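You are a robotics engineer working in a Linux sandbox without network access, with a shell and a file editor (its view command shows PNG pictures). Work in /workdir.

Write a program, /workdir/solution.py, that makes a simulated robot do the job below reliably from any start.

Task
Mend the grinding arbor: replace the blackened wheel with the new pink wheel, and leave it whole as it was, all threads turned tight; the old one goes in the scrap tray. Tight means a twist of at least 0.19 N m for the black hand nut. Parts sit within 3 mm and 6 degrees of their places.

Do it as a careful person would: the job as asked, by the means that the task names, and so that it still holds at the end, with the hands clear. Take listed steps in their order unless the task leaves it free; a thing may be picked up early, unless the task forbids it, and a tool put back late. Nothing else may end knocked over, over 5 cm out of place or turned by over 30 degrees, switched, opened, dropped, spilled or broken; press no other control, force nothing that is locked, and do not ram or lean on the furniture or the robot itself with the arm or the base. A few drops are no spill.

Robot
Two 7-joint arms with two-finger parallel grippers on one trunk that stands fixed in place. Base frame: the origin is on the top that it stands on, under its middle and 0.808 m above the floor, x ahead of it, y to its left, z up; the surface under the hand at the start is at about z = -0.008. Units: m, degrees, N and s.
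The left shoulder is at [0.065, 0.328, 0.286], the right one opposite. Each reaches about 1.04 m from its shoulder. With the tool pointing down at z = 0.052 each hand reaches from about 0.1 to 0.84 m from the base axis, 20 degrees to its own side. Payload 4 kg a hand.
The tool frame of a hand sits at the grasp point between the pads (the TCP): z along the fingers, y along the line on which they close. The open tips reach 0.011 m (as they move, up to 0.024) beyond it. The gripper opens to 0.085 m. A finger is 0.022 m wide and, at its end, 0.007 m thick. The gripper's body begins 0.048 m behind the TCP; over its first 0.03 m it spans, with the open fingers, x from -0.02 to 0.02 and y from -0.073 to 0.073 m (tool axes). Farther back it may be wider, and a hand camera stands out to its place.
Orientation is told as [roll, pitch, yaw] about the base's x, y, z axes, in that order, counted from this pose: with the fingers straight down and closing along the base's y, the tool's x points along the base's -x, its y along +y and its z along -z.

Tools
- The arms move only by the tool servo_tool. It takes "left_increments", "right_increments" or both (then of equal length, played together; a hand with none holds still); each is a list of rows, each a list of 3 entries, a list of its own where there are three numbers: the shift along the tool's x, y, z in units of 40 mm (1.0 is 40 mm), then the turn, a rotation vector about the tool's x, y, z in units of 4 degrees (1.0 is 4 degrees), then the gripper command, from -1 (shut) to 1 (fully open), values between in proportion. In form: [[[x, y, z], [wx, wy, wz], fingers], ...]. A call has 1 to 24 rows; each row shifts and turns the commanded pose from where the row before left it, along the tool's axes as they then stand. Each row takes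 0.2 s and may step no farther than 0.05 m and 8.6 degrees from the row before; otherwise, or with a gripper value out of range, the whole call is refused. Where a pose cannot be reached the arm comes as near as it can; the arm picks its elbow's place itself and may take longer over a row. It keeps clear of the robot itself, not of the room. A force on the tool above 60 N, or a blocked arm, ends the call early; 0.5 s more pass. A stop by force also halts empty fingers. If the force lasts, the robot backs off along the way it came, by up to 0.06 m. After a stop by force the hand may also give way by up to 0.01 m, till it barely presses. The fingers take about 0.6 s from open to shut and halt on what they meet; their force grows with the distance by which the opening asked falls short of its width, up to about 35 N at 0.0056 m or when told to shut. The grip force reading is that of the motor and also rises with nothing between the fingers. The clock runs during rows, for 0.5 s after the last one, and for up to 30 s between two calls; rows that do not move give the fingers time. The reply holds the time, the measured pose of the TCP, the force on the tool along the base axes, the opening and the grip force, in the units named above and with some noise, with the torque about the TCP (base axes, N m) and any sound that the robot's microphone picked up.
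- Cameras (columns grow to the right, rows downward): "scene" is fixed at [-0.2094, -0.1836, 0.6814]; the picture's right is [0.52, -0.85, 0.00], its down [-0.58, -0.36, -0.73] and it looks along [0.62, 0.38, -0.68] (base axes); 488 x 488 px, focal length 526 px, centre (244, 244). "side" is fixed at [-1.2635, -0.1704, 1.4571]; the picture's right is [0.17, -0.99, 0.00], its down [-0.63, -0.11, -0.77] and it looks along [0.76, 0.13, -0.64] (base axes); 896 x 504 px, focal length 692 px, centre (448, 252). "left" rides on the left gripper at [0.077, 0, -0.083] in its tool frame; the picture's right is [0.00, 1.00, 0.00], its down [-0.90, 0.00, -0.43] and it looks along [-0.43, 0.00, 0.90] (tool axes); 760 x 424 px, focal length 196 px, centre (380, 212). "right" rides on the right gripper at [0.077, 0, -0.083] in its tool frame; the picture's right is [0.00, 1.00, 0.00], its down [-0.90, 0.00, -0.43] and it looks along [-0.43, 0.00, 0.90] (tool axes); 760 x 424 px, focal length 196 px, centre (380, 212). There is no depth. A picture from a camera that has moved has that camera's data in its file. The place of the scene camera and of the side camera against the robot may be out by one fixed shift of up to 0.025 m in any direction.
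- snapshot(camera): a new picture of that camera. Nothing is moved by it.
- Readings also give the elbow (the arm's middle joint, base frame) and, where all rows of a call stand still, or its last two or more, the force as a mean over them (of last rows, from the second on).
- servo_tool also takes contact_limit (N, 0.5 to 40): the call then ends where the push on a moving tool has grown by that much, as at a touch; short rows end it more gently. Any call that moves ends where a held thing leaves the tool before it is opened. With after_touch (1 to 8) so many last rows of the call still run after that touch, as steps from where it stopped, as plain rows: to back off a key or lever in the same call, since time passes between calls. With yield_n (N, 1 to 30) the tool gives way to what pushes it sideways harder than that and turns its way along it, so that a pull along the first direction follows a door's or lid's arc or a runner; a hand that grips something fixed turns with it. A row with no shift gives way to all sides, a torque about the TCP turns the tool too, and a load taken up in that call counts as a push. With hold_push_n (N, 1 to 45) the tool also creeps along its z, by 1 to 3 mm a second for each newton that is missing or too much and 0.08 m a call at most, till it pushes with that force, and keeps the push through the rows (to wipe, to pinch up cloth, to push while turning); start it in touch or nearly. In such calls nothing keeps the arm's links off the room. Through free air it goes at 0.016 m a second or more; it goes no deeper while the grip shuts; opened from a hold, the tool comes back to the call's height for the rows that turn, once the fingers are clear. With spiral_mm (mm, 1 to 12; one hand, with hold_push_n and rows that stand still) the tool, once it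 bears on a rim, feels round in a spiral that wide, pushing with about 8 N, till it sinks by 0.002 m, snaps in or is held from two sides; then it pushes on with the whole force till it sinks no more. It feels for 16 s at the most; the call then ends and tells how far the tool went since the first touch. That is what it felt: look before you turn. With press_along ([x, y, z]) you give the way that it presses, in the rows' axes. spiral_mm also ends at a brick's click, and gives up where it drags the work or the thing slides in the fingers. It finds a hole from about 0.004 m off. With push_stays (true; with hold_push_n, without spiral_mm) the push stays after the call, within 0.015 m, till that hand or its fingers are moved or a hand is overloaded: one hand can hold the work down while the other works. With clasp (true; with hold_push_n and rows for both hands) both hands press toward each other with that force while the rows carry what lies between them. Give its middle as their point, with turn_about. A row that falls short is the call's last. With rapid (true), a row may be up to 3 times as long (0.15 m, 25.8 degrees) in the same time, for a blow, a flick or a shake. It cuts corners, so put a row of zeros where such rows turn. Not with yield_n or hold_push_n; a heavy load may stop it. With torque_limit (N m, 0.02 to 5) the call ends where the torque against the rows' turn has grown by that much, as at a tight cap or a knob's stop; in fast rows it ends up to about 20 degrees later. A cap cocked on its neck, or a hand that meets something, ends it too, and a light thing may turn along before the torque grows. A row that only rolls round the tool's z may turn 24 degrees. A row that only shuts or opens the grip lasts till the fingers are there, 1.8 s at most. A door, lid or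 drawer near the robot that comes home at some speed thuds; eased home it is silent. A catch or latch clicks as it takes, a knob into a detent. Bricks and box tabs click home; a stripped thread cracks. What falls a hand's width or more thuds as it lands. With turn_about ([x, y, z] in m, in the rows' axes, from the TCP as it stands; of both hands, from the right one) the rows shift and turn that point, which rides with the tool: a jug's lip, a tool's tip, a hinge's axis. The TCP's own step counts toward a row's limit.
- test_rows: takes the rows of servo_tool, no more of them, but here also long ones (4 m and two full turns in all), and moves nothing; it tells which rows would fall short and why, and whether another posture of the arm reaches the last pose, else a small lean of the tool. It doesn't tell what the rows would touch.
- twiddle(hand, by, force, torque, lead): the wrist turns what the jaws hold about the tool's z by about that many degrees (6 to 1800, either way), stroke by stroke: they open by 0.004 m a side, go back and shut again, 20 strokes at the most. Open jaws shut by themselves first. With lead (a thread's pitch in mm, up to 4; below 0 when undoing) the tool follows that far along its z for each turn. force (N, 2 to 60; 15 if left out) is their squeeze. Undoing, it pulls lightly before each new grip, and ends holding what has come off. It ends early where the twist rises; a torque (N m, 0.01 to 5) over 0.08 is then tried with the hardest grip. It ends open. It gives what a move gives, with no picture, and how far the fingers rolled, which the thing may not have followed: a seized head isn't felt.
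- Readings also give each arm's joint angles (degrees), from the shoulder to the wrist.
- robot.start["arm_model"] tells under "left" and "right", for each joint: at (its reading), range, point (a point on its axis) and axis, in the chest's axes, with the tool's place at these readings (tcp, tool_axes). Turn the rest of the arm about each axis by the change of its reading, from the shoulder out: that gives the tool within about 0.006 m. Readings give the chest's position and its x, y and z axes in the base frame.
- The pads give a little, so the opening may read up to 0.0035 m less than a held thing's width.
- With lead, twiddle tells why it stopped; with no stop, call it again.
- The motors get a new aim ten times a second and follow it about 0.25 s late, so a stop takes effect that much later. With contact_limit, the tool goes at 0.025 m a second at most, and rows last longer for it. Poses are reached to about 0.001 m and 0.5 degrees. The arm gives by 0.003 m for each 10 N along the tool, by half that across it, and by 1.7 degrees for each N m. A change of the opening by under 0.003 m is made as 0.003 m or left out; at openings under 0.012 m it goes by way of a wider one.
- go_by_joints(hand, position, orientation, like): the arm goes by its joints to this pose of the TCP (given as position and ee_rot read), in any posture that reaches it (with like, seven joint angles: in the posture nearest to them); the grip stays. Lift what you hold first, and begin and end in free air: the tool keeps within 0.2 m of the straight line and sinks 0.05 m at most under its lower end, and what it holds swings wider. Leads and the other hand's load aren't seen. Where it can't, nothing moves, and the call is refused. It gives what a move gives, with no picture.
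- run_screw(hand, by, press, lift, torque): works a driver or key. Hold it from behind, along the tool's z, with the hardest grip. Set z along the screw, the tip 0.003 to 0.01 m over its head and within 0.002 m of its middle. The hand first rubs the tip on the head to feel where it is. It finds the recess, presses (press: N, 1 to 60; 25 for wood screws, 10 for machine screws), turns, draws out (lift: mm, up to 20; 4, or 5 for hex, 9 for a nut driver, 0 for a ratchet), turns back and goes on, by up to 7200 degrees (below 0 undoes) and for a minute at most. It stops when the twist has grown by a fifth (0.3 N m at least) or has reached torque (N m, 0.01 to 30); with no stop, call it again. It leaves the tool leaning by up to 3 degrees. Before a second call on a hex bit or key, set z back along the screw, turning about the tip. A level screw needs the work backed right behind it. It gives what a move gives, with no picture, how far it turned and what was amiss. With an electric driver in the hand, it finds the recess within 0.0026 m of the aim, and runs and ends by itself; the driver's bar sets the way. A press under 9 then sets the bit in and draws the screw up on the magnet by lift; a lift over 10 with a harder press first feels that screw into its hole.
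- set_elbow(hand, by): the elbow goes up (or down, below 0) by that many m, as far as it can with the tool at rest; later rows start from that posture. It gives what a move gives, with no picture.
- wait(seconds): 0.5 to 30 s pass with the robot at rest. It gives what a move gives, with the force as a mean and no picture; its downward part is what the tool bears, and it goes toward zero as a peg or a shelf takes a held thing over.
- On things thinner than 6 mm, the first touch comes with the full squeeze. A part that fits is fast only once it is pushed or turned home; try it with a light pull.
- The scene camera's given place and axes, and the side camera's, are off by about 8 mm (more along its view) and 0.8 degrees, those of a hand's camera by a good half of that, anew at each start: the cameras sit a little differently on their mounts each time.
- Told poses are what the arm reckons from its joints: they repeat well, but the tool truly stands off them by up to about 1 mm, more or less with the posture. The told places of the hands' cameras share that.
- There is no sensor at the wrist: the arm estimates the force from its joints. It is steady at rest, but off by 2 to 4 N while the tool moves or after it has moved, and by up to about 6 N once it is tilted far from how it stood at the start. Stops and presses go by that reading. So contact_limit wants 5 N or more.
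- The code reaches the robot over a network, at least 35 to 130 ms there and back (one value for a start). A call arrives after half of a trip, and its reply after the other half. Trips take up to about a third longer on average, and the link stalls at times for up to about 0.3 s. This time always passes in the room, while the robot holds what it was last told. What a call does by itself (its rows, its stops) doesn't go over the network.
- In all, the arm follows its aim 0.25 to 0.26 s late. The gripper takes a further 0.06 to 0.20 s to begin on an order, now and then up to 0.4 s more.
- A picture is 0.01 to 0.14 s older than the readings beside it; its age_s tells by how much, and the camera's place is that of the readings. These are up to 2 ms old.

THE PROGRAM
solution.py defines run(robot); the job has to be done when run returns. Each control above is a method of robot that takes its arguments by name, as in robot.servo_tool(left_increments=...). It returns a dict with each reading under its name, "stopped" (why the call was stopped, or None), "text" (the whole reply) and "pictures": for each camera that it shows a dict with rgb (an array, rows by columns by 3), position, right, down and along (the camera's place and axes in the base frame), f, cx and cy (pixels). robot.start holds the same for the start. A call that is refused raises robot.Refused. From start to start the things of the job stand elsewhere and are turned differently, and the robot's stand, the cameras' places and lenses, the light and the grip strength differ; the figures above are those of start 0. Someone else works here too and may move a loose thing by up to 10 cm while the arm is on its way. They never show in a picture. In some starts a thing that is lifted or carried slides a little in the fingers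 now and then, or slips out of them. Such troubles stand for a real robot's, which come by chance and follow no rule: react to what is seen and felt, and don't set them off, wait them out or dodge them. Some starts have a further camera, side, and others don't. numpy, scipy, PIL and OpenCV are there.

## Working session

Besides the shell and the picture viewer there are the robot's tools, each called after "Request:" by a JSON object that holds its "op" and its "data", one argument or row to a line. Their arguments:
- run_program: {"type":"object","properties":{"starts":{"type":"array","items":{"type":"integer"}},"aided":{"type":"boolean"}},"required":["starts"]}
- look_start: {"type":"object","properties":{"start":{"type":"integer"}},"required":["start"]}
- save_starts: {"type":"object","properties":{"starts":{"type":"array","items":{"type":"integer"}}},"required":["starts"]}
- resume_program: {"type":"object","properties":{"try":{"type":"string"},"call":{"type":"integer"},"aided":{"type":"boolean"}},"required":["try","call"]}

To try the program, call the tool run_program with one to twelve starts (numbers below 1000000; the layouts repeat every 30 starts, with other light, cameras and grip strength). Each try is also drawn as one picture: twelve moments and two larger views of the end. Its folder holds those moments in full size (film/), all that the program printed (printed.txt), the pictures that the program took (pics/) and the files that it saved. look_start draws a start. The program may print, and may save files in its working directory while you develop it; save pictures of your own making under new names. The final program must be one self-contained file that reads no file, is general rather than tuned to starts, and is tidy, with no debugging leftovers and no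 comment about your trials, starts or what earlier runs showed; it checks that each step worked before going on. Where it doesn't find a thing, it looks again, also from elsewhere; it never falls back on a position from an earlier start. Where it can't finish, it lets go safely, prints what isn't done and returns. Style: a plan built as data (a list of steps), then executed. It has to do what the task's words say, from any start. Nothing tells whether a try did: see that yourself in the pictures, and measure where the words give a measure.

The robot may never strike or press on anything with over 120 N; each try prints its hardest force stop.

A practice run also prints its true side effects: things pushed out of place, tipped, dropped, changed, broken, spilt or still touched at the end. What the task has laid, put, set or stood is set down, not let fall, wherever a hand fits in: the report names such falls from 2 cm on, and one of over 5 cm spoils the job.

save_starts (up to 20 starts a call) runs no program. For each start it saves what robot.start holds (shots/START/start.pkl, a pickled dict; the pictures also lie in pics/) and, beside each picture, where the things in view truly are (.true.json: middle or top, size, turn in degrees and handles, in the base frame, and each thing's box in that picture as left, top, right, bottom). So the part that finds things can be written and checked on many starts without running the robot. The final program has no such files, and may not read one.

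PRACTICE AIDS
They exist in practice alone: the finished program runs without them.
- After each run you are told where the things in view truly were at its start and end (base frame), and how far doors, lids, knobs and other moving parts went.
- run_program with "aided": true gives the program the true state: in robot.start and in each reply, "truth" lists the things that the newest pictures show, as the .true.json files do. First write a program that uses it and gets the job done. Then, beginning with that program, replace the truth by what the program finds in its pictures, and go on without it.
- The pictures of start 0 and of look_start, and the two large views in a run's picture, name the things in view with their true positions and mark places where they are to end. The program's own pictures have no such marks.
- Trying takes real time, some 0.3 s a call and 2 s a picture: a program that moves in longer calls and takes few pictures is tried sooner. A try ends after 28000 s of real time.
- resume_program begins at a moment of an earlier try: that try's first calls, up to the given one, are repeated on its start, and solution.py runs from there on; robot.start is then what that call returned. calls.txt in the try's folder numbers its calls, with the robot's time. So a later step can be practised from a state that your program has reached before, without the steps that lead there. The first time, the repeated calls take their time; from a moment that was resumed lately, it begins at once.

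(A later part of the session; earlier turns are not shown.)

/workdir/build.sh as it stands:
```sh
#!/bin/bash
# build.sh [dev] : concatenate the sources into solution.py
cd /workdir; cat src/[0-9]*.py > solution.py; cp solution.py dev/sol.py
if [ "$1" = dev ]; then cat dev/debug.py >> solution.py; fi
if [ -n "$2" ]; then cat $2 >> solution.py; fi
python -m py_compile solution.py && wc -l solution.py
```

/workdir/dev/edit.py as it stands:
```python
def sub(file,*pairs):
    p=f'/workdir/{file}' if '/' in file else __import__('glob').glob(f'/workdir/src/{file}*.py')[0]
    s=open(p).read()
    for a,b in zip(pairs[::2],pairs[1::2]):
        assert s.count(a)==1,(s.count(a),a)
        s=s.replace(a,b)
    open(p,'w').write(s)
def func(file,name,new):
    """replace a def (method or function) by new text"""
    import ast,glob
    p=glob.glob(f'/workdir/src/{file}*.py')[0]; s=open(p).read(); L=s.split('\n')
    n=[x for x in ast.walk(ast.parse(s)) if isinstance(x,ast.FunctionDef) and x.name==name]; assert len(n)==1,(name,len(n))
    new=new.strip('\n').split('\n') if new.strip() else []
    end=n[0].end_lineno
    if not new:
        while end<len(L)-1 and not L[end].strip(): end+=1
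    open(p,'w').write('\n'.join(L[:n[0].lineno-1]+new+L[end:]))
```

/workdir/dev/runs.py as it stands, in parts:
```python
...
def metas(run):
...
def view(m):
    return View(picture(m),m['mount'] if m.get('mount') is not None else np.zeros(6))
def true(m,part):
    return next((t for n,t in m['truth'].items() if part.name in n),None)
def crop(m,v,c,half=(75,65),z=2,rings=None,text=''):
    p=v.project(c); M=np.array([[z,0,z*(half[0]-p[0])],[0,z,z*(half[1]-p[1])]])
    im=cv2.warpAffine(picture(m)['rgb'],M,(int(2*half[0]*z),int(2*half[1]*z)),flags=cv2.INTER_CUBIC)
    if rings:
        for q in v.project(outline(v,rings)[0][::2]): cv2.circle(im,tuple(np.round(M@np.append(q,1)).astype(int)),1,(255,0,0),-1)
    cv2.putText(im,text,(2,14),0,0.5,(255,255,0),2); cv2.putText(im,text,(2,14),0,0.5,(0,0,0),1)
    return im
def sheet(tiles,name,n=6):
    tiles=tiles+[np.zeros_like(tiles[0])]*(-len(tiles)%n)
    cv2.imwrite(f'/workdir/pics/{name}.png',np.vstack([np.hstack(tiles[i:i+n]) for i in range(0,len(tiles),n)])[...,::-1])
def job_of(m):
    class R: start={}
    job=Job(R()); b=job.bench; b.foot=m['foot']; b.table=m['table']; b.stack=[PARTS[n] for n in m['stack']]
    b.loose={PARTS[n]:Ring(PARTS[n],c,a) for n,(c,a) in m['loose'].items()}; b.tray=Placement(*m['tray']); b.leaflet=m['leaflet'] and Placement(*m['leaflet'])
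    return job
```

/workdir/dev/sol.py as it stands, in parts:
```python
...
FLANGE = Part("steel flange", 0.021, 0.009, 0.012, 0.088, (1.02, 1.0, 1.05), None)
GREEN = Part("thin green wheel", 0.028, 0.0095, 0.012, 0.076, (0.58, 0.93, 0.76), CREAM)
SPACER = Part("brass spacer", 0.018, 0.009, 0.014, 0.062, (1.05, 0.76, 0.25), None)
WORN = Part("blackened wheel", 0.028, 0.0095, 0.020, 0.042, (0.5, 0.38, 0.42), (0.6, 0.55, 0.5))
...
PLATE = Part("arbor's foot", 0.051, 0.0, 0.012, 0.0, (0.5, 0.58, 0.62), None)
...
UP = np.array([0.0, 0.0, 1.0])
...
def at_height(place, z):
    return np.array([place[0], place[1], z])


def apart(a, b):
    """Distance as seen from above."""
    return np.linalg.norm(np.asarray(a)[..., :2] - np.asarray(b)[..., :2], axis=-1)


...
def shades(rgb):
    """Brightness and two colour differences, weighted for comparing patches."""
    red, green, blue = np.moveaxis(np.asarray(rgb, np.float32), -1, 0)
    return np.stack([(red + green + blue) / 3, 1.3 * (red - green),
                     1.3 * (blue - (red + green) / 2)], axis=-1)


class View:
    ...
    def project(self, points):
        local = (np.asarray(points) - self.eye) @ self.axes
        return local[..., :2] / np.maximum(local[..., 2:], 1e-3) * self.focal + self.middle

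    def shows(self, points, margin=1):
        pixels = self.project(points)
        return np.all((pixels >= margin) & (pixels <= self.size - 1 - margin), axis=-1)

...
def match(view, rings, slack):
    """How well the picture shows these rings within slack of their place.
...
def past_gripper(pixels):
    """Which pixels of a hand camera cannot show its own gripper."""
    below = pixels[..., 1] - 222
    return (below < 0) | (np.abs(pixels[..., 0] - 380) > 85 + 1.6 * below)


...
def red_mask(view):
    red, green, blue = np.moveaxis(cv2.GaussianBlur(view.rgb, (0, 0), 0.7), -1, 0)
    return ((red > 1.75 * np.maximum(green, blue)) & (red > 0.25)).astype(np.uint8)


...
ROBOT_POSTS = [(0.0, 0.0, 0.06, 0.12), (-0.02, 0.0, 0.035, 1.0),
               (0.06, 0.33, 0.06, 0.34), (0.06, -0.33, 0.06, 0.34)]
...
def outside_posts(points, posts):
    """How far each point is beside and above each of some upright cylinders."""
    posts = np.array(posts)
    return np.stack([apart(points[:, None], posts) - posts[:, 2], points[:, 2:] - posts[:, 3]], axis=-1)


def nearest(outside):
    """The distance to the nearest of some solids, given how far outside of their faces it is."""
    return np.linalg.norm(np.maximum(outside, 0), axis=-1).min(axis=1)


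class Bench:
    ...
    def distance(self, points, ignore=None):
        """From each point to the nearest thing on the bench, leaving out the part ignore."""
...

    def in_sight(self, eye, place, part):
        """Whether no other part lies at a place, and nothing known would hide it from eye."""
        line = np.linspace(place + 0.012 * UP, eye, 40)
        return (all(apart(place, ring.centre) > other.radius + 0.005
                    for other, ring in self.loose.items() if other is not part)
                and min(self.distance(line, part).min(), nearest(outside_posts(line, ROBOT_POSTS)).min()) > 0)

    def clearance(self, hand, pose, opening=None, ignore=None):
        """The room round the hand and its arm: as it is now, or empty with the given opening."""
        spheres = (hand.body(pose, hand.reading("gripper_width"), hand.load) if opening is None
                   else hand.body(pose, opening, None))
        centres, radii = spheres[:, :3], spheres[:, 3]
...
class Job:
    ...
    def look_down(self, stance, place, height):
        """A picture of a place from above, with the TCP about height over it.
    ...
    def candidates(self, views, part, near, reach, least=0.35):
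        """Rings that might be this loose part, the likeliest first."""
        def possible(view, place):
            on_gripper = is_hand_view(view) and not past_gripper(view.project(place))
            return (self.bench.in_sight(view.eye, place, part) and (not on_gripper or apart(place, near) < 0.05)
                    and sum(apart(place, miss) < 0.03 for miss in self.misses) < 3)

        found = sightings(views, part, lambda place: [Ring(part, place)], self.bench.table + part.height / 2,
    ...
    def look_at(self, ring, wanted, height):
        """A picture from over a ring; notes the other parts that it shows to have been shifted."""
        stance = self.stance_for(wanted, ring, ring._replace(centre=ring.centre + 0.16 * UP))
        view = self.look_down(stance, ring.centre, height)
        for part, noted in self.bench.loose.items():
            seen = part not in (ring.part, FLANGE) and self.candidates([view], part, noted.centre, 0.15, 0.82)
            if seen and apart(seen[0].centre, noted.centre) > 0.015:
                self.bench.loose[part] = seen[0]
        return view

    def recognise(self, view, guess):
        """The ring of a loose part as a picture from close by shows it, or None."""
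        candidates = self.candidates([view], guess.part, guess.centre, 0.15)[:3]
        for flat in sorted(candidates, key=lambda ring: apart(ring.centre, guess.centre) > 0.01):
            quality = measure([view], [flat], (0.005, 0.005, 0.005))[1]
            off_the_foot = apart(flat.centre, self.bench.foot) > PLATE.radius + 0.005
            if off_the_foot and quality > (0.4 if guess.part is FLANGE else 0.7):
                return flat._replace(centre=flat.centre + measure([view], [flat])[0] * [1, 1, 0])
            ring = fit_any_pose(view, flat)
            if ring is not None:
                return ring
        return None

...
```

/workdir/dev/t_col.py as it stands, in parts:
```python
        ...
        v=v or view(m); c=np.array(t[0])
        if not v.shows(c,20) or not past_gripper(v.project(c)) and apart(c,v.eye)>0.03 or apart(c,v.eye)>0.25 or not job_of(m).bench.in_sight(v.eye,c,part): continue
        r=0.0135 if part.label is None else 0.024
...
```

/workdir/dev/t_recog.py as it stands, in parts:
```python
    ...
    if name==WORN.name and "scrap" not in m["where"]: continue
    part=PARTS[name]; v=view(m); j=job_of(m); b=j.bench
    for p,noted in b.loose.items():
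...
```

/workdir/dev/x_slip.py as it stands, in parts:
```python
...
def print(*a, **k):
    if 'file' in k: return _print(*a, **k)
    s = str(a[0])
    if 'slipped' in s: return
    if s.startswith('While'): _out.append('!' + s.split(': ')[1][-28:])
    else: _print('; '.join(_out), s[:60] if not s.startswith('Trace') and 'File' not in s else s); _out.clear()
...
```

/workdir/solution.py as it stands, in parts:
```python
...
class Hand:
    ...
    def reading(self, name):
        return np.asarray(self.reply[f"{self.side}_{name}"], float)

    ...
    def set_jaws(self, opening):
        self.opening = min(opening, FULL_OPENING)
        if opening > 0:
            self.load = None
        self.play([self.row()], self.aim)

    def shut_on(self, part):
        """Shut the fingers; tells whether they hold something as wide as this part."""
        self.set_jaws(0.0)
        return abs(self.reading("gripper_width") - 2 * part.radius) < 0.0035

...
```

```bash
cd /workdir/dev; python - <<'E'
from edit import *
sub('00','(1.05, 0.76, 0.25)','(0.8, 0.6, 0.2)')
func('40','in_sight','''
    def in_sight(self, eye, place, part):
        """Whether nothing known would hide a part at this place from eye."""
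        line = np.linspace(place + 0.012 * UP, eye, 40)
        return min(self.distance(line, part).min(), nearest(outside_posts(line, ROBOT_POSTS)).min()) > 0

    def others_at(self, place, part):
        """The rings of the other loose parts that lie at this place."""
        return [ring for other, ring in self.loose.items()
                if other is not part and apart(place, ring.centre) < other.radius + 0.005]
''')
sub('50','''            return (self.bench.in_sight(view.eye, place, part) and (not on_gripper or apart(place, near) < 0.05)
                    and sum(''','''            return (self.bench.in_sight(view.eye, place, part) and (not on_gripper or apart(place, near) < 0.05)
                    and all(match(view, [other], 0.012)[0] < 0.55 for other in self.bench.others_at(place, part))
                    and sum(''',
'''        view = self.look_down(stance, ring.centre, height)
''','''        view = self.look_down(stance, ring.centre, height)
        view.shades[red_mask(view) > 0] = (0.8, 0.0, 0.0)       # the tray would outshine a part beside it
''',
'''            off_the_foot = apart(flat.centre, self.bench.foot) > PLATE.radius + 0.005
            if off_the_foot and quality''','''            on_table = (apart(flat.centre, self.bench.foot) > PLATE.radius + 0.005
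                        and not self.bench.others_at(flat.centre, flat.part))
            if on_table and quality''')
E
cd ..; ./build.sh; cd dev; cat > t_one.py <<'E'
from runs import *
ims=[]
np.set_printoptions(precision=2)
for run,part,c,key in [('021_start2',WORN,None,'scrap/'),('021_start10',WORN,(0.448,-0.007,0.014),'scrap/'),('021_start6',SPACER,(0.099,0.010,0.004),'take_off')]:
  k=0
  for m in metas(run):
    if 'look_at/' in m['where'] and key in m['where'] and part.name in m['loose'] and (run!='021_start6' or m['n']>250):
        v=view(m); v.shades[red_mask(v)>0]=(0.8,0,0); j=job_of(m); g=j.bench.loose[part]; b=j.bench
        if c is None: c=(0.44,-0.09,0.02)
        c=np.array(c)
        if not v.shows(c,20) or not past_gripper(v.project(c)) and apart(c,v.eye)>0.05: continue
        cs=j.candidates([v],part,c,0.35)
        r=j.recognise(v,g._replace(centre=at_height(c,g.centre[2])))
        print(run,m['n'],[(x.centre[:2],round(match(v,[x],0.002)[0],2)) for x in cs[:3]],r and (r.centre*1000,r.axis))
        ims.append(crop(m,v,c,(70,60),2,r and [r],f"{run[4:]} {m['n']}")); k+=1
        if k==4: break
sheet(ims,'hard3',4)
E
python t_one.py
```

```text
1686 solution.py
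021_start2 343 [(array([ 0.43, -0.09]), 0.74), (array([ 0.72, -0.24]), 0.46), (array([ 0.53, -0.02]), 0.45)] (array([433.19, -92.51,  15.37]), array([ 0.6 , -0.17,  0.79]))
021_start2 347 [(array([ 0.43, -0.1 ]), 0.72), (array([ 0.53, -0.02]), 0.46), (array([ 0.72, -0.24]), 0.45)] (array([432.66, -93.08,  15.61]), array([ 0.62, -0.16,  0.77]))
021_start2 367 [(array([ 0.43, -0.1 ]), 0.74), (array([0.53, 0.  ]), 0.47)] (array([435.05, -91.12,  22.49]), array([ 0.65, -0.19,  0.73]))
021_start2 372 [(array([ 0.44, -0.1 ]), 0.67), (array([ 0.43, -0.28]), 0.47), (array([ 0.55, -0.03]), 0.45)] (array([435.1 , -90.61,  22.49]), array([ 0.66, -0.19,  0.73]))
021_start10 291 [(array([ 0.44, -0.01]), 0.83), (array([0.68, 0.36]), np.float32(0.5)), (array([ 0.51, -0.06]), 0.35)] (array([446.36,  -6.47,  11.35]), array([ 0.03, -0.02,  1.  ]))
021_start10 295 [(array([ 0.44, -0.01]), 0.83), (array([ 0.51, -0.06]), 0.41), (array([ 0.31, -0.07]), 0.4)] (array([447.03,  -7.13,  13.3 ]), array([ 0., -0.,  1.]))
021_start10 299 [(array([ 0.44, -0.  ]), 0.81), (array([0.67, 0.36]), np.float32(0.44)), (array([ 0.52, -0.07]), 0.41)] (array([446.41,  -6.37,  11.33]), array([0.02, 0.  , 1.  ]))
021_start10 307 [(array([ 0.45, -0.01]), 0.69), (array([ 0.18, -0.21]), 0.39), (array([0.56, 0.07]), 0.39)] (array([447.13,  -7.3 ,  13.34]), array([-0.,  0.,  1.]))
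021_start6 256 [(array([0.1 , 0.01]), 0.91)] (array([96.91,  9.83,  3.26]), array([0., 0., 1.]))
021_start6 272 [(array([0.1 , 0.01]), 0.91)] (array([97.33, 10.1 ,  3.26]), array([0., 0., 1.]))
021_start6 343 [(array([0.1 , 0.01]), 0.93)] (array([96.93,  3.01,  3.26]), array([0., 0., 1.]))
021_start6 347 [(array([0.1 , 0.01]), 0.92)] (array([97.21, 10.17,  3.26]), array([0., 0., 1.]))
```

View /workdir/pics/hard3.png

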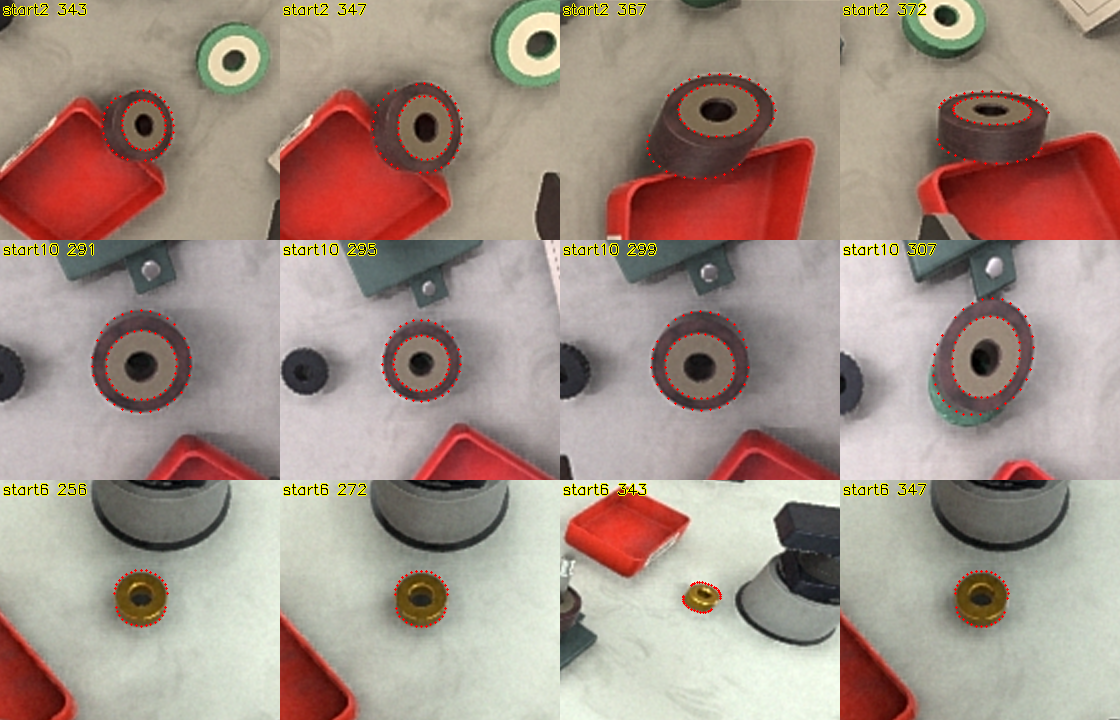

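```bash
cd /workdir/dev; sed -i 's/v=view(m); j=job_of(m); b=j.bench/v=view(m); v.shades[red_mask(v)>0]=(0.8,0,0); j=job_of(m); b=j.bench/' t_recog.py; python t_recog.py 015 016 019 020 021 | cut -c1-230; cd ..; ./build.sh dev dev/x_slip.py; grep -n "SETBACK" runs/021_start2/log.txt runs/021_start10/log.txt | head; grep -B1 "SETBACK the blackened wheel slipped" runs/021_start2/log.txt runs/021_start10/log.txt | cut -c1-150
```

```text
015_start34 215 right brass spacer -> (array([288.5,  45.7,  -1.8]), array([0., 0., 1.])) true (array([291.,  42.,   6.]), 28) guess [289.6  38.8  -1.8]
015_start37 233 right blackened wheel -> (array([379.6, 262.2,   4.2]), array([0., 0., 1.])) true (array([379., 256.,   5.]), 0) guess [378.3 256.3   4.2]
015_start39 201 left brass spacer -> None true (array([575., -27.,  68.]), 0) guess [574.7 -27.1   5.8]
015_start39 316 left brass spacer -> None true (array([575., -27.,  68.]), 0) guess [574.7 -27.1   5.8]
015_start39 429 left brass spacer -> None true (array([575., -27.,  68.]), 0) guess [574.7 -27.1   5.8]
015_start39 537 left brass spacer -> None true (array([575., -27.,  68.]), 0) guess [574.7 -27.1   5.8]
020_start0 318 left steel flange -> (array([430.9, 181.9,  -2.5]), array([0., 0., 1.])) true (array([435., 183.,  -2.]), 0) guess [467.3 208.6  -2.5]
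020_start0 468 left steel flange -> None true (array([435., 183.,  -2.]), 0) guess [435.7 183.4  -2.5]
020_start0 498 left steel flange -> None true (array([435., 183.,  -2.]), 0) guess [435.7 183.4  -2.5]
020_start10 154 left black hand nut -> (array([459.2, 117. ,  -0.5]), array([ 0., -0.,  1.])) true (array([457., 121.,   0.]), 180) guess [532.6 -29.4  -0.3]
021_start1 342 right blackened wheel -> (array([477.4, -11. ,   4.4]), array([0., 0., 1.])) true (array([476., -12.,  12.]), 163) guess [524.2 -47.3   4.4]
021_start10 146 left black hand nut -> (array([557.9, 190.1,  11.7]), array([-0., -0.,  1.])) true (array([567., 204.,   0.]), 0) guess [541.3  15.6  -0.3]
021_start6 547 left blackened wheel -> (array([278. , -17.9,  15.2]), array([-0.2, -0.1,  1. ])) true (array([278., -20.,  13.]), 13) guess [271.5  98.5   6.3]
021_start6 555 left blackened wheel -> (array([274.6, -21.3,  18.2]), array([-0., -0.,  1.])) true (array([278., -20.,  13.]), 13) guess [271.5  98.5   6.3]
021_start6 583 left blackened wheel -> (array([276.2, -19.8,   6.3]), array([0., 0., 1.])) true (array([278., -20.,  13.]), 13) guess [271.5  98.5   6.3]
pink wheel 40 [1.1 2.3]
brass spacer 47 [1.1 2.4]
thin green wheel 40 [1.  2.1]
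steel flange 56 [1.5 2.1]
black hand nut 58 [1.2 4. ]
blackened wheel 32 [2.4 3.4]
1792 solution.py
runs/021_start2/log.txt:187:!!!!! SETBACK the steel flange slipped out of the fingers
runs/021_start2/log.txt:255:!!!!! SETBACK the thin green wheel slipped out of the fingers
runs/021_start2/log.txt:316:!!!!! SETBACK the brass spacer slipped out of the fingers
runs/021_start2/log.txt:387:!!!!! SETBACK the blackened wheel slipped out of the fingers
runs/021_start2/log.txt:662:!!!!! SETBACK the blackened wheel is nowhere to be seen on the table
runs/021_start2/log.txt:677:!!!!! SETBACK the blackened wheel is not on the spindle
runs/021_start2/log.txt:939:!!!!! SETBACK the blackened wheel is nowhere to be seen on the table
runs/021_start2/log.txt:954:!!!!! SETBACK the blackened wheel is not on the spindle
runs/021_start2/log.txt:1227:!!!!! SETBACK the blackened wheel is nowhere to be seen on the table
runs/021_start2/log.txt:1242:!!!!! SETBACK the blackened wheel is not on the spindle
runs/021_start2/log.txt-321 483s r scrap/inspect_tray/look_down/go [-31. -4.4 159.3] [-0.1 0. -147.9] F [1.3 0.6 0.9] Tz -0.07 w 61.2 g 0 [31 44 -3 70
runs/021_start2/log.txt:!!!!! SETBACK the blackened wheel slipped out of the fingers
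--
runs/021_start10/log.txt-277 412s l scrap/inspect_tray/look_down/go [-28.3 8.4 161. ] [0.2 0.1 142.4] F [1.5 0.5 -0.6] Tz -0.05 w 61.2 g 0 [34 45 -9 6
runs/021_start10/log.txt:!!!!! SETBACK the blackened wheel slipped out of the fingers
```

Request:
{"op": "run_program", "data": {
  "starts": [2,10,8,11,12,13],
  "aided": true
}}

```text
start 2: the program ran to its end; ended at 1053 s after 657 calls; force stops 0; side effects: none; picture: runs/022_start2/film.png
truly, at the start (base frame, m): pink wheel middle [0.834, 0.144, 0.006], turned -16.0 degrees; wide brass spacer middle [0.577, -0.01, 0.065], turned 179.0 degrees; thin green wheel middle [0.577, -0.01, 0.078], turned 179.0 degrees; steel flange middle [0.577, -0.01, 0.09], turned 179.0 degrees; black hand nut middle [0.577, -0.01, 0.105], turned 179.0 degrees; blackened wheel middle [0.577, -0.01, 0.048], turned 179.0 degrees; scrap top [0.372, -0.075, 0.0], turned 167.0 degrees; scrap tray middle [0.372, -0.075, 0.011], turned 167.0 degrees; leaflet middle [0.661, -0.321, 0.129], turned 176.0 degrees
truly, at the end (base frame, m): pink wheel middle [0.834, 0.144, 0.006], turned -16.0 degrees; wide brass spacer middle [0.577, -0.01, 0.065], turned 180.0 degrees; thin green wheel middle [0.577, -0.01, 0.078], turned 180.0 degrees; steel flange middle [0.61, -0.212, 0.017], turned -111.0 degrees; black hand nut middle [0.456, 0.05, 0.004], turned 23.0 degrees; blackened wheel middle [0.577, -0.01, 0.048], turned 179.0 degrees; scrap top [0.372, -0.075, 0.0], turned 167.0 degrees; scrap tray middle [0.372, -0.075, 0.011], turned 167.0 degrees
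flang r205 z14 t90; !ere to be seen on the table.; !lange is not on the spindle.; !ere to be seen on the table.; !lange is not on the spindle.; !ere to be seen on the table.; !lange is not on the spindle.; !ere to be seen on the table.; !lange is not on the spindle. Not done: take off the flange; take off the green wheel; tak
 calls 657 real 677s cpu 30s

start 10: the program ran to its end; ended at 1395 s after 923 calls; force stops 0; side effects: ga worn was dropped, not set down; ga spacer was dropped, not set down; ga nut was dropped, not set down; picture: runs/022_start10/film.png
truly, at the start (base frame, m): pink wheel middle [0.663, 0.124, 0.002], turned -40.0 degrees; thin green wheel middle [0.543, -0.043, 0.074], turned 173.0 degrees; steel flange middle [0.543, -0.043, 0.086], turned 173.0 degrees; black hand nut middle [0.543, -0.043, 0.101], turned 173.0 degrees; blackened wheel middle [0.543, -0.043, 0.044], turned 173.0 degrees; scrap top [0.304, 0.011, -0.004], turned -153.0 degrees; leaflet middle [0.471, -0.216, 0.125], turned 172.0 degrees; scrap tray middle [0.304, 0.011, 0.007], turned -153.0 degrees
truly, at the end (base frame, m): 
nut r259 z0 t180; space r132 z7 t155; !ere to be seen on the table.; !wheel is not on the spindle.; !ere to be seen on the table.; !wheel is not on the spindle.; !ere to be seen on the table.; !wheel is not on the spindle.; !ere to be seen on the table.; !wheel is not on the spindle. Not done: put the blackened wheel in the scrap tray.
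 calls 923 real 931s cpu 107s

start 8: the program ran to its end; ended at 457 s after 326 calls; force stops 0; side effects: none; picture: runs/022_start8/film.png
truly, at the start (base frame, m): pink wheel middle [0.941, 0.104, 0.004], turned 2.0 degrees; thin green wheel middle [0.542, 0.009, 0.076], turned 178.0 degrees; steel flange middle [0.542, 0.009, 0.088], turned 178.0 degrees; black hand nut middle [0.542, 0.009, 0.102], turned 178.0 degrees; blackened wheel middle [0.542, 0.009, 0.046], turned 178.0 degrees; scrap top [0.262, 0.015, -0.002], turned -146.0 degrees; leaflet middle [0.599, -0.286, 0.127], turned -173.0 degrees; scrap tray middle [0.262, 0.015, 0.009], turned -146.0 degrees
truly, at the end (base frame, m): 
nut r175 z0 t0; flang r151 z0 t180 The arbor is mended and the blackened wheel is in the scrap 
 calls 326 real 333s cpu 11s

start 11: the program ran to its end; ended at 523 s after 361 calls; force stops 0; side effects: none; picture: runs/022_start11/film.png
truly, at the start (base frame, m): pink wheel middle [0.353, -0.006, 0.006], turned 137.0 degrees; thin green wheel middle [0.513, -0.022, 0.078], turned 2.0 degrees; steel flange middle [0.513, -0.022, 0.09], turned 2.0 degrees; black hand nut middle [0.513, -0.022, 0.104], turned 2.0 degrees; blackened wheel middle [0.513, -0.022, 0.048], turned 2.0 degrees; scrap top [0.723, -0.024, 0.0], turned 42.0 degrees; leaflet middle [0.602, 0.191, 0.128], turned 0.0 degrees; coarse blue wheel middle [0.241, 0.029, 0.004], turned 2.0 degrees
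truly, at the end (base frame, m): pink wheel middle [0.319, 0.053, 0.006], turned 143.0 degrees; wide brass spacer middle [0.513, -0.221, 0.003], turned -36.0 degrees; thin green wheel middle [0.352, -0.121, 0.002], turned 3.0 degrees; steel flange middle [0.573, -0.141, 0.002], turned 144.0 degrees; black hand nut middle [0.453, -0.142, 0.004], turned -159.0 degrees; blackened wheel middle [0.724, -0.024, 0.01], turned -48.0 degrees; scrap top [0.723, -0.024, 0.0], turned 42.0 degrees; scrap tray middle [0.723, -0.024, 0.011], turned 42.0 degrees; leaflet middle [0.602, 0.191, 0.128], turned 0.0 degrees; coarse blue wheel middle [0.241, 0.029, 0.004], turned 2.0 degrees
flang r153 z1 t0; green r278 z1 t0 The arbor is mended and the blackened wheel is in the scrap 
 calls 361 real 386s cpu 13s

start 12: the program ran to its end; ended at 477 s after 324 calls; force stops 0; side effects: none; picture: runs/022_start12/film.png
truly, at the start (base frame, m): pink wheel middle [0.746, -0.025, 0.007], turned 10.0 degrees; wide brass spacer middle [0.565, 0.011, 0.066], turned -177.0 degrees; thin green wheel middle [0.565, 0.011, 0.079], turned -177.0 degrees; steel flange middle [0.565, 0.011, 0.091], turned -177.0 degrees; black hand nut middle [0.565, 0.011, 0.106], turned -177.0 degrees; blackened wheel middle [0.565, 0.011, 0.049], turned -177.0 degrees; scrap top [0.361, -0.052, 0.001], turned 169.0 degrees; scrap tray middle [0.361, -0.052, 0.012], turned 169.0 degrees; leaflet middle [0.558, -0.328, 0.13], turned -167.0 degrees
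truly, at the end (base frame, m): pink wheel middle [0.746, -0.025, 0.007], turned 10.0 degrees; wide brass spacer middle [0.483, -0.089, 0.004], turned -109.0 degrees; thin green wheel middle [0.525, 0.13, 0.003], turned -145.0 degrees; steel flange middle [0.625, 0.131, 0.003], turned 155.0 degrees; black hand nut middle [0.445, 0.071, 0.005], turned 128.0 degrees; blackened wheel middle [0.361, -0.053, 0.011], turned 155.0 degrees; scrap top [0.361, -0.052, 0.001], turned 169.0 degrees; scrap tray middle [0.361, -0.052, 0.012], turned 169.0 degrees; leaflet middle [0.558, -0.328, 0.13], turned -167.0 degrees
green r177 z-0 t0; space r127 z11 t90 The arbor is mended and the blackened wheel is in the scrap 
 calls 324 real 354s cpu 13s

start 13: the program ran to its end; ended at 932 s after 651 calls; force stops 0; side effects: none; picture: runs/022_start13/film.png
truly, at the start (base frame, m): pink wheel middle [0.283, 0.055, 0.002], turned -179.0 degrees; wide brass spacer middle [0.457, 0.032, 0.061], turned 10.0 degrees; thin green wheel middle [0.457, 0.032, 0.074], turned 10.0 degrees; steel flange middle [0.457, 0.032, 0.086], turned 10.0 degrees; black hand nut middle [0.457, 0.032, 0.1], turned 10.0 degrees; blackened wheel middle [0.457, 0.032, 0.044], turned 10.0 degrees; scrap top [0.717, -0.029, -0.004], turned 34.0 degrees; leaflet middle [0.461, 0.294, 0.125], turned 26.0 degrees; coarse blue wheel middle [0.181, 0.042, 0.0], turned 10.0 degrees
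truly, at the end (base frame, m): pink wheel middle [0.283, 0.055, 0.002], turned -179.0 degrees; wide brass spacer middle [0.3, -0.108, -0.001], turned -71.0 degrees; thin green wheel middle [0.337, -0.027, -0.002], turned -63.0 degrees; steel flange middle [0.517, -0.088, -0.002], turned 20.0 degrees; black hand nut middle [0.398, -0.088, 0.0], turned -159.0 degrees; blackened wheel middle [0.457, 0.032, 0.044], turned 10.0 degrees; scrap top [0.29, -0.203, -0.004], turned -44.0 degrees; leaflet middle [0.461, 0.294, 0.125], turned 26.0 degrees; scrap tray middle [0.29, -0.203, 0.007], turned -44.0 degrees
flang r46 z30 t90; !ere to be seen on the table.; !lange is not on the spindle.; !ere to be seen on the table.; !lange is not on the spindle.; !ers missed the steel flange.; space r201 z12 t90; !spacer found no proper rest.; !spacer found no proper rest.; !spacer found no proper rest.; !spacer found no proper rest.; !spacer found no proper rest.; !spacer found no proper rest.; !spacer found no proper rest.; !spacer found no proper rest. Not done: take off the spacer; put the blackened wheel in th
 calls 651 real 675s cpu 34s
```

View /workdir/runs/022_start13/film.png

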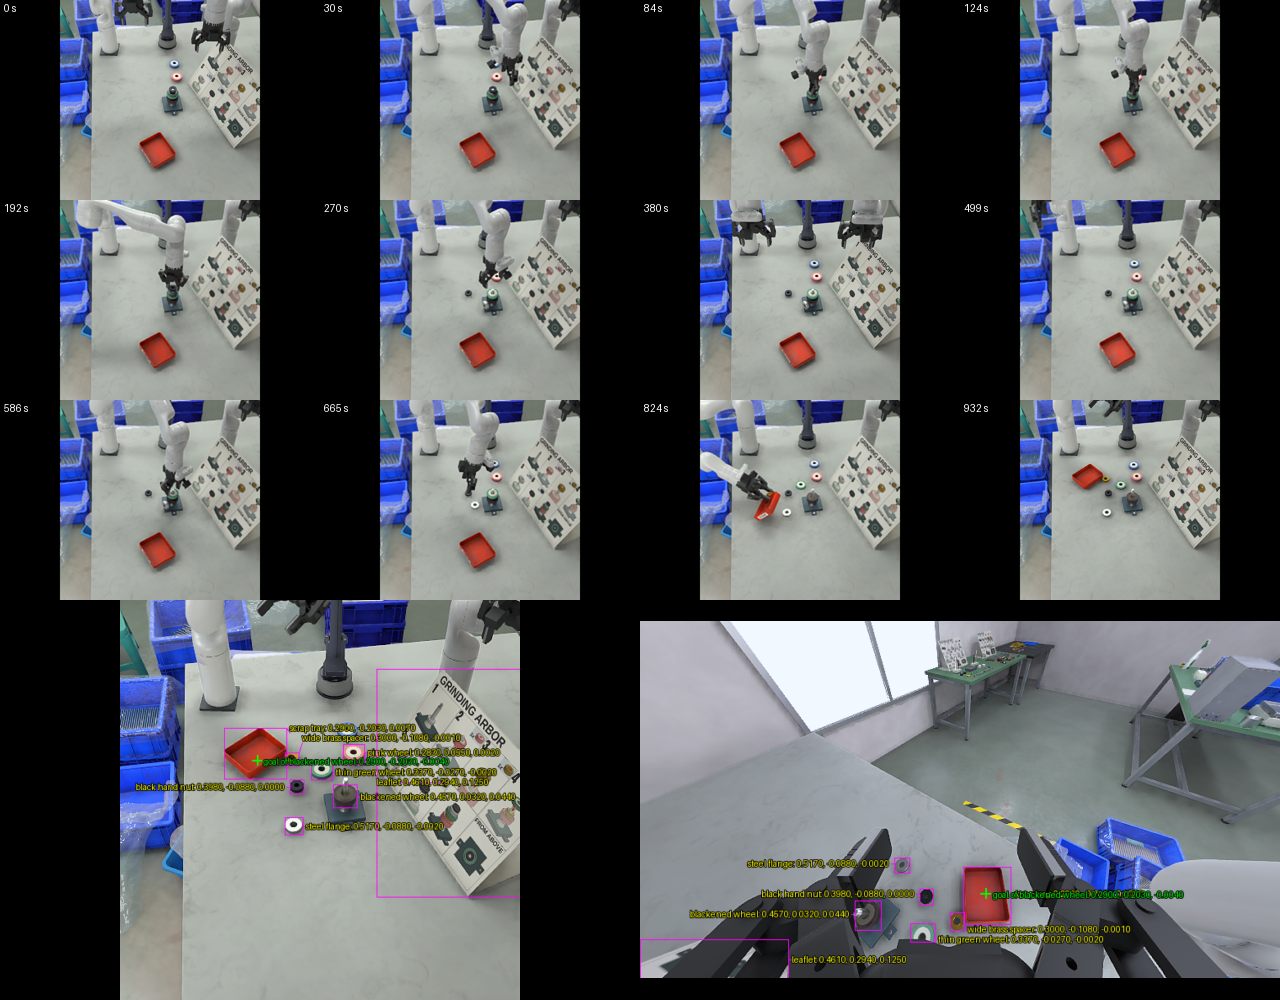

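```bash
cd /workdir; sed -n '/take off the spacer/,$p' runs/022_start13/log.txt | grep -v "sightings\|rest \[" | sed -n '12,60p' | sed 's/take_off\///' | cut -c1-175
```

```text
> sight_load 0.0
549 772s r lift_off/draw_up/probe [-0.7 0.2 159.4] [-0.2 0.1 -137.4] F [-2.2 0.8 -0.2] Tz -0.11 w 36.0 g 38 [42 39 0 81 0 60 1]
551 774s r lay_aside/set_down/go/follow [48.1 -4.2 161.1] [-0.3 -0.1 -137.4] F [-1.9 0.1 -1.4] Tz 0.01 w 36.0 g 39 [38 43 0 72 0 65 4]
552 775s r lay_aside/set_down/go [54.6 -3.5 162.9] [0.2 -0.2 -137.4] F [-0.7 0.2 1.7] Tz -0.04 w 41.2 g 0 [38 44 0 70 0 66 4] heard: thud
!!!!! SETBACK the brass spacer slipped out of the fingers
553 776s r recover/set_jaws [54.6 -3.4 162.8] [0.2 -0.2 -137.4] F [-0.7 0.3 1.6] Tz -0.05 w 85.2 g 0 [38 44 0 70 0 66 4]
554 778s r recover/probe [54.6 -3.4 202.4] [0.2 -0.2 -137.4] F [-0.5 -0.4 0.6] Tz -0.05 w 85.2 g 0 [38 42 0 66 0 72 4]
556 780s r recover/look_at_spindle/go/follow [0.1 -0. 170.7] [-0.2 0.1 -137.9] F [-0.4 -0.1 -1.2] Tz 0.09 w 85.2 g 0 [42 38 0 80 0 62 0]
558 SNAP right recover/look_at_spindle
##### LANDED space r201 z12 t90
> stance_for ('right', 30)
560 785s r pick_up/locate/examine/look_at/look_down/go/follow [75. -79.4 143.6] [0.1 29.9 -75. ] F [1.1 -0.8 0. ] Tz -0.11 w 85.2 g 0 [-6 48 -38 85 -3 50 87]
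561 787s r pick_up/locate/examine/look_at/look_down/go/tidy_elbow [74.7 -79.2 143.8] [0.1 29.9 -75. ] F [-0.4 -0.4 1.1] Tz -0.05 w 85.2 g 0 [7 43 -12 86 -27 54 105] right hand
563 SNAP right pick_up/locate/examine/look_at/look_down
> measure (([-1.6, -3.3, 1.4]), 0.47)
> stance_for ('right', 15)
565 791s r pick_up/locate/examine/look_at/look_down/go/follow [181.4 -89.5 164.2] [0.1 15.2 -104.9] F [-0.5 0.8 0.6] Tz -0.07 w 85.2 g 0 [22 46 6 68 -19 60 66]
567 SNAP right pick_up/locate/examine/look_at/look_down
> measure (([-1.8, -1.5, 0.7]), 0.38)
> stance_for ('right', 30)
569 796s r pick_up/locate/leads/look_at/look_down/go/follow [9. -173.7 313.7] [0.2 29.9 -105. ] F [0.8 0.7 -0.8] Tz -0.09 w 85.2 g 0 [6 11 0 103 -33 59 84]
571 SNAP right pick_up/locate/leads/look_at/look_down
> stance_for ('right', 15)
573 801s r pick_up/locate/examine/look_at/look_down/go/follow [185.7 -87.9 153. ] [0.1 15.4 -104.7] F [-0.7 -0.3 0.2] Tz -0.01 w 85.2 g 0 [22 47 6 67 -20 59 66]
575 SNAP right pick_up/locate/examine/look_at/look_down
> measure (([-1.7, -0.8, -0.1]), 0.45)
> stance_for ('right', 15)
576 804s r pick_up/set_jaws [186.1 -88.1 153.5] [-0.1 15. -104.9] F [0. -0.7 0.4] Tz -0.03 w 54.3 g 0 [22 47 6 67 -20 59 66]
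578 806s r pick_up/go/follow [197.7 -12.2 82. ] [-0.2 15.1 -136.9] F [-1. -0.7 -0.3] Tz -0.05 w 54.3 g 0 [36 55 17 67 -24 47 29]
580 SNAP right pick_up
581 808s r pick_up/move/follow [197.3 -12.3 72.9] [-0.2 15.1 -136.9] F [-0.5 0.7 0.1] Tz -0.11 w 54.3 g 0 [36 55 16 67 -24 46 30]
582 811s r pick_up/probe [197.6 -12. 32.5] [0.2 14.8 -136.8] F [-0.8 1. 1.9] Tz 0.08 w 54.3 g 0 [36 59 16 68 -26 42 31]
584 818s r pick_up/shut_on/set_jaws [198. -12. 33.] [0.4 14.9 -136.7] F [-1.3 0.7 2.1] Tz -0.04 w 38.7 g 39 [37 59 16 68 -26 42 31]
586 SNAP right pick_up/take_up/sight_load
> sight_load -4.75
587 820s r pick_up/move/follow [197. -12.1 61.9] [-0.4 14.8 -136.9] F [-0.3 -0.6 -1.4] Tz -0.12 w 38.4 g 40 [36 56 17 67 -25 46 30]
589 824s r lay_aside/set_down/go/follow [-3.8 -212.4 66.9] [-0.3 65. -105.1] F [0.3 0.5 -1.5] Tz -0.15 w 38.4 g 39 [-61 85 -61 123 4 11 104]
590 828s r lay_aside/set_down/go/tidy_elbow [-4. -212.4 66.9] [-0.3 64.9 -105.1] F [-0.4 0.2 -0.6] Tz -0.16 w 38.4 g 38 [-48 68 -37 123 -70 31 174] right hand out of reach, ap
591 829s r lay_aside/set_down/move/follow [-3.4 -213.1 60. ] [-0.2 64.9 -105. ] F [-1.3 -0.1 -0.9] Tz -0.24 w 38.4 g 39 [-49 70 -38 122 -69 29 173]
592 830s r lay_aside/set_down/probe [-3.2 -212.1 55.9] [0.8 64.8 -104.1] F [1.1 -0.2 0.5] Tz -0.11 w 38.4 g 39 [-52 74 -43 122 -65 24 171] TOUCH
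593 831s r lay_aside/set_down/move/follow [-3.5 -214. 82.2] [-0.9 65.1 -105.6] F [-0.3 0.8 -1.5] Tz -0.30 w 38.4 g 39 [-53 71 -46 123 -60 24 162]
!!!!! SETBACK the brass spacer found no proper rest
594 834s r recover/probe [-3.4 -214.7 121.8] [-0.9 65.1 -105.7] F [-0.3 0.2 -1. ] Tz -0.21 w 38.4 g 39 [-56 67 -52 124 -52 23 150]
596 837s r lay_aside/set_down/go/follow [136.1 -194.2 68.2] [0. 65.2 -105.4] F [-0.9 -0.8 -1.4] Tz -0.28 w 38.4 g 39 [-39 73 -44 99 -49 32 141]
597 839s r lay_aside/set_down/go/tidy_elbow [136.2 -194.2 68.2] [0.1 65.2 -105.3] F [-1.2 0.8 -1.8] Tz -0.37 w 38.4 g 39 [-20 63 -12 99 -78 57 158] right hand out of reach, ap
598 839s r lay_aside/set_down/move/follow [137. -193.7 60.5] [0. 65.1 -105.3] F [-0.8 1. -0.9] Tz -0.34 w 38.4 g 38 [-20 64 -12 99 -78 56 158]
599 841s r lay_aside/set_down/probe [137. -194. 55.9] [0.7 65.1 -104.6] F [-1.5 1.6 1.5] Tz -0.26 w 38.4 g 38 [-20 64 -12 99 -78 56 159] TOUCH
600 842s r lay_aside/set_down/move/follow [136.3 -193.1 82.1] [-0.9 64.9 -105.7] F [-0.7 0.7 -1.6] Tz -0.24 w 38.4 g 39 [-20 61 -12 100 -76 57 155]
!!!!! SETBACK the brass spacer found no proper rest
```

```bash
cd /workdir; cat runs/0{15,16,19,20,21,22}_*/log.txt | grep "shut_on/set_jaws" | sed -E 's/.* ([a-z_\/]*shut_on).* w ([0-9.]+) g.*/\2/' | sort -n | uniq -c | awk '{printf "%s:%s ",$2,$1}'; echo; cd dev; cat > t_one.py <<'E'
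from runs import *
ims=[]
np.set_printoptions(precision=2)
for run,part,c,key in [('022_start2',FLANGE,(0.61,-0.212,0.017),'take_off/'),('022_start13',FLANGE,None,'take_off/')]:
  k=0
  for m in metas(run):
    if 'look_at/' in m['where'] and key in m['where'] and part.name in m['loose']:
        v=view(m); v.shades[red_mask(v)>0]=(0.8,0,0); j=job_of(m); g=j.bench.loose[part]; b=j.bench
        if c is None: c=true(m,part)[0]
        c=np.array(c)
        if not v.shows(c,20) or not past_gripper(v.project(c)) and apart(c,v.eye)>0.05: continue
        ims.append(crop(m,v,c,(70,60),2,None,f"{run[4:]} {m['n']}")); k+=1
        if k==4: break
ims.append(cv2.resize(np.array(Image.open('/workdir/runs/022_start10/film.png').convert('RGB'))[700:940,160:440],(280,240)))
ims.append(cv2.resize(np.array(Image.open('/workdir/runs/022_start10/film.png').convert('RGB'))[640:880,820:1100],(280,240)))
sheet(ims,'hard4',4)
E
python t_one.py
```

```text
0.0:1 11.2:2 11.6:2 15.5:6 15.6:21 15.7:5 15.9:1 16.0:2 35.1:186 35.2:256 35.3:282 35.4:9 35.5:40 35.6:34 35.7:29 35.9:7 36.0:43 36.1:16 37.6:2 38.7:1 41.4:2 41.5:19 41.6:23 41.7:5 41.8:6 41.9:2 42.0:44 42.1:6 42.2:4 55.5:31 55.6:54 55.7:14 55.9:28 56.0:62 56.1:17 56.2:5 56.5:1 58.3:1 
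```

View /workdir/pics/hard4.png

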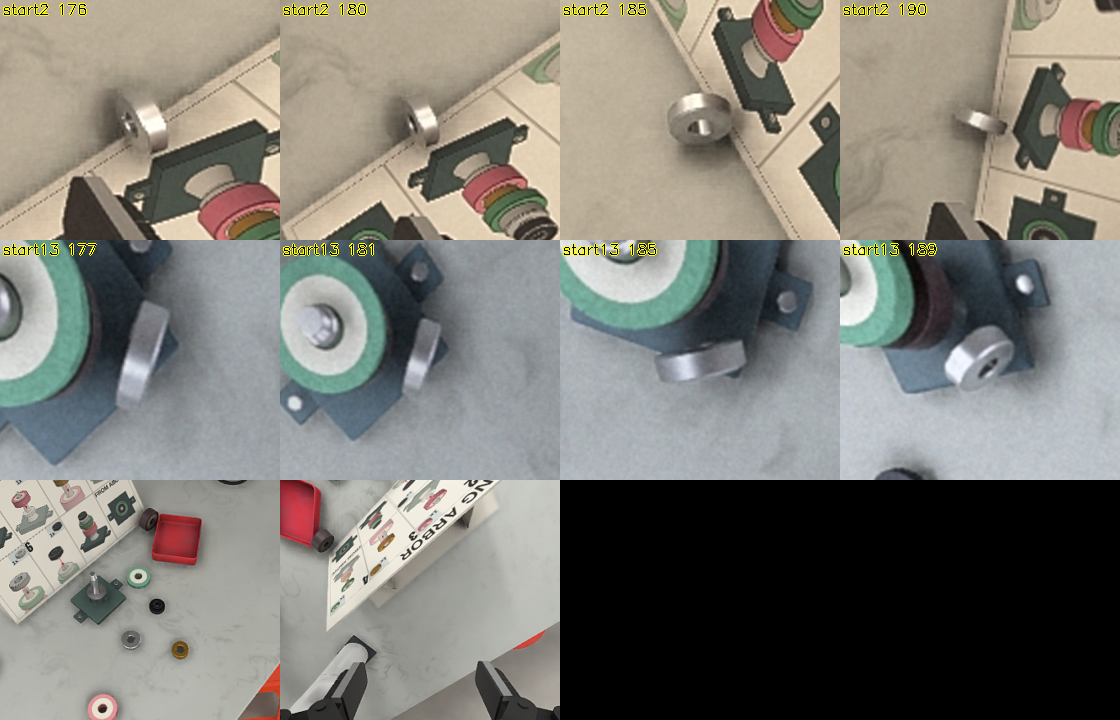

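```bash
cd /workdir/dev; python - <<'E'
from edit import *
sub('30','''"""Shut the fingers; tells whether they hold something as wide as this part."""
        self.set_jaws(0.0)
        return abs(self.reading("gripper_width") - 2 * part.radius) < 0.0035''','''"""Shut the fingers; tells whether they hold this part, and nothing with it."""
        self.set_jaws(0.0)
        return -0.0035 < self.reading("gripper_width") - 2 * part.radius < 0.002''')
E
cd ..; ./build.sh; python - <<'E'
import ast,re,collections
s=open('/workdir/solution.py').read(); t=ast.parse(s)
names=[n.name for n in ast.walk(t) if isinstance(n,(ast.FunctionDef,ast.ClassDef))]
names+=[x.id for n in t.body if isinstance(n,ast.Assign) for x in ast.walk(n.targets[0]) if isinstance(x,ast.Name)]
names+=[a.asname or a.name for n in t.body if isinstance(n,(ast.Import,ast.ImportFrom)) for a in n.names]
print([n for n in names if len(re.findall(r'\b'+n+r'\b',s))<2]); print(max(map(len,s.split('\n'))))
E
rm -rf dev/src_bak2; cp -r src dev/src_bak2; df -h /workdir | tail -1; du -sh runs
```

```text
1686 solution.py
['run']
117
/dev/vda        252G  5.7G   76G   7% /
4.0G	runs
```

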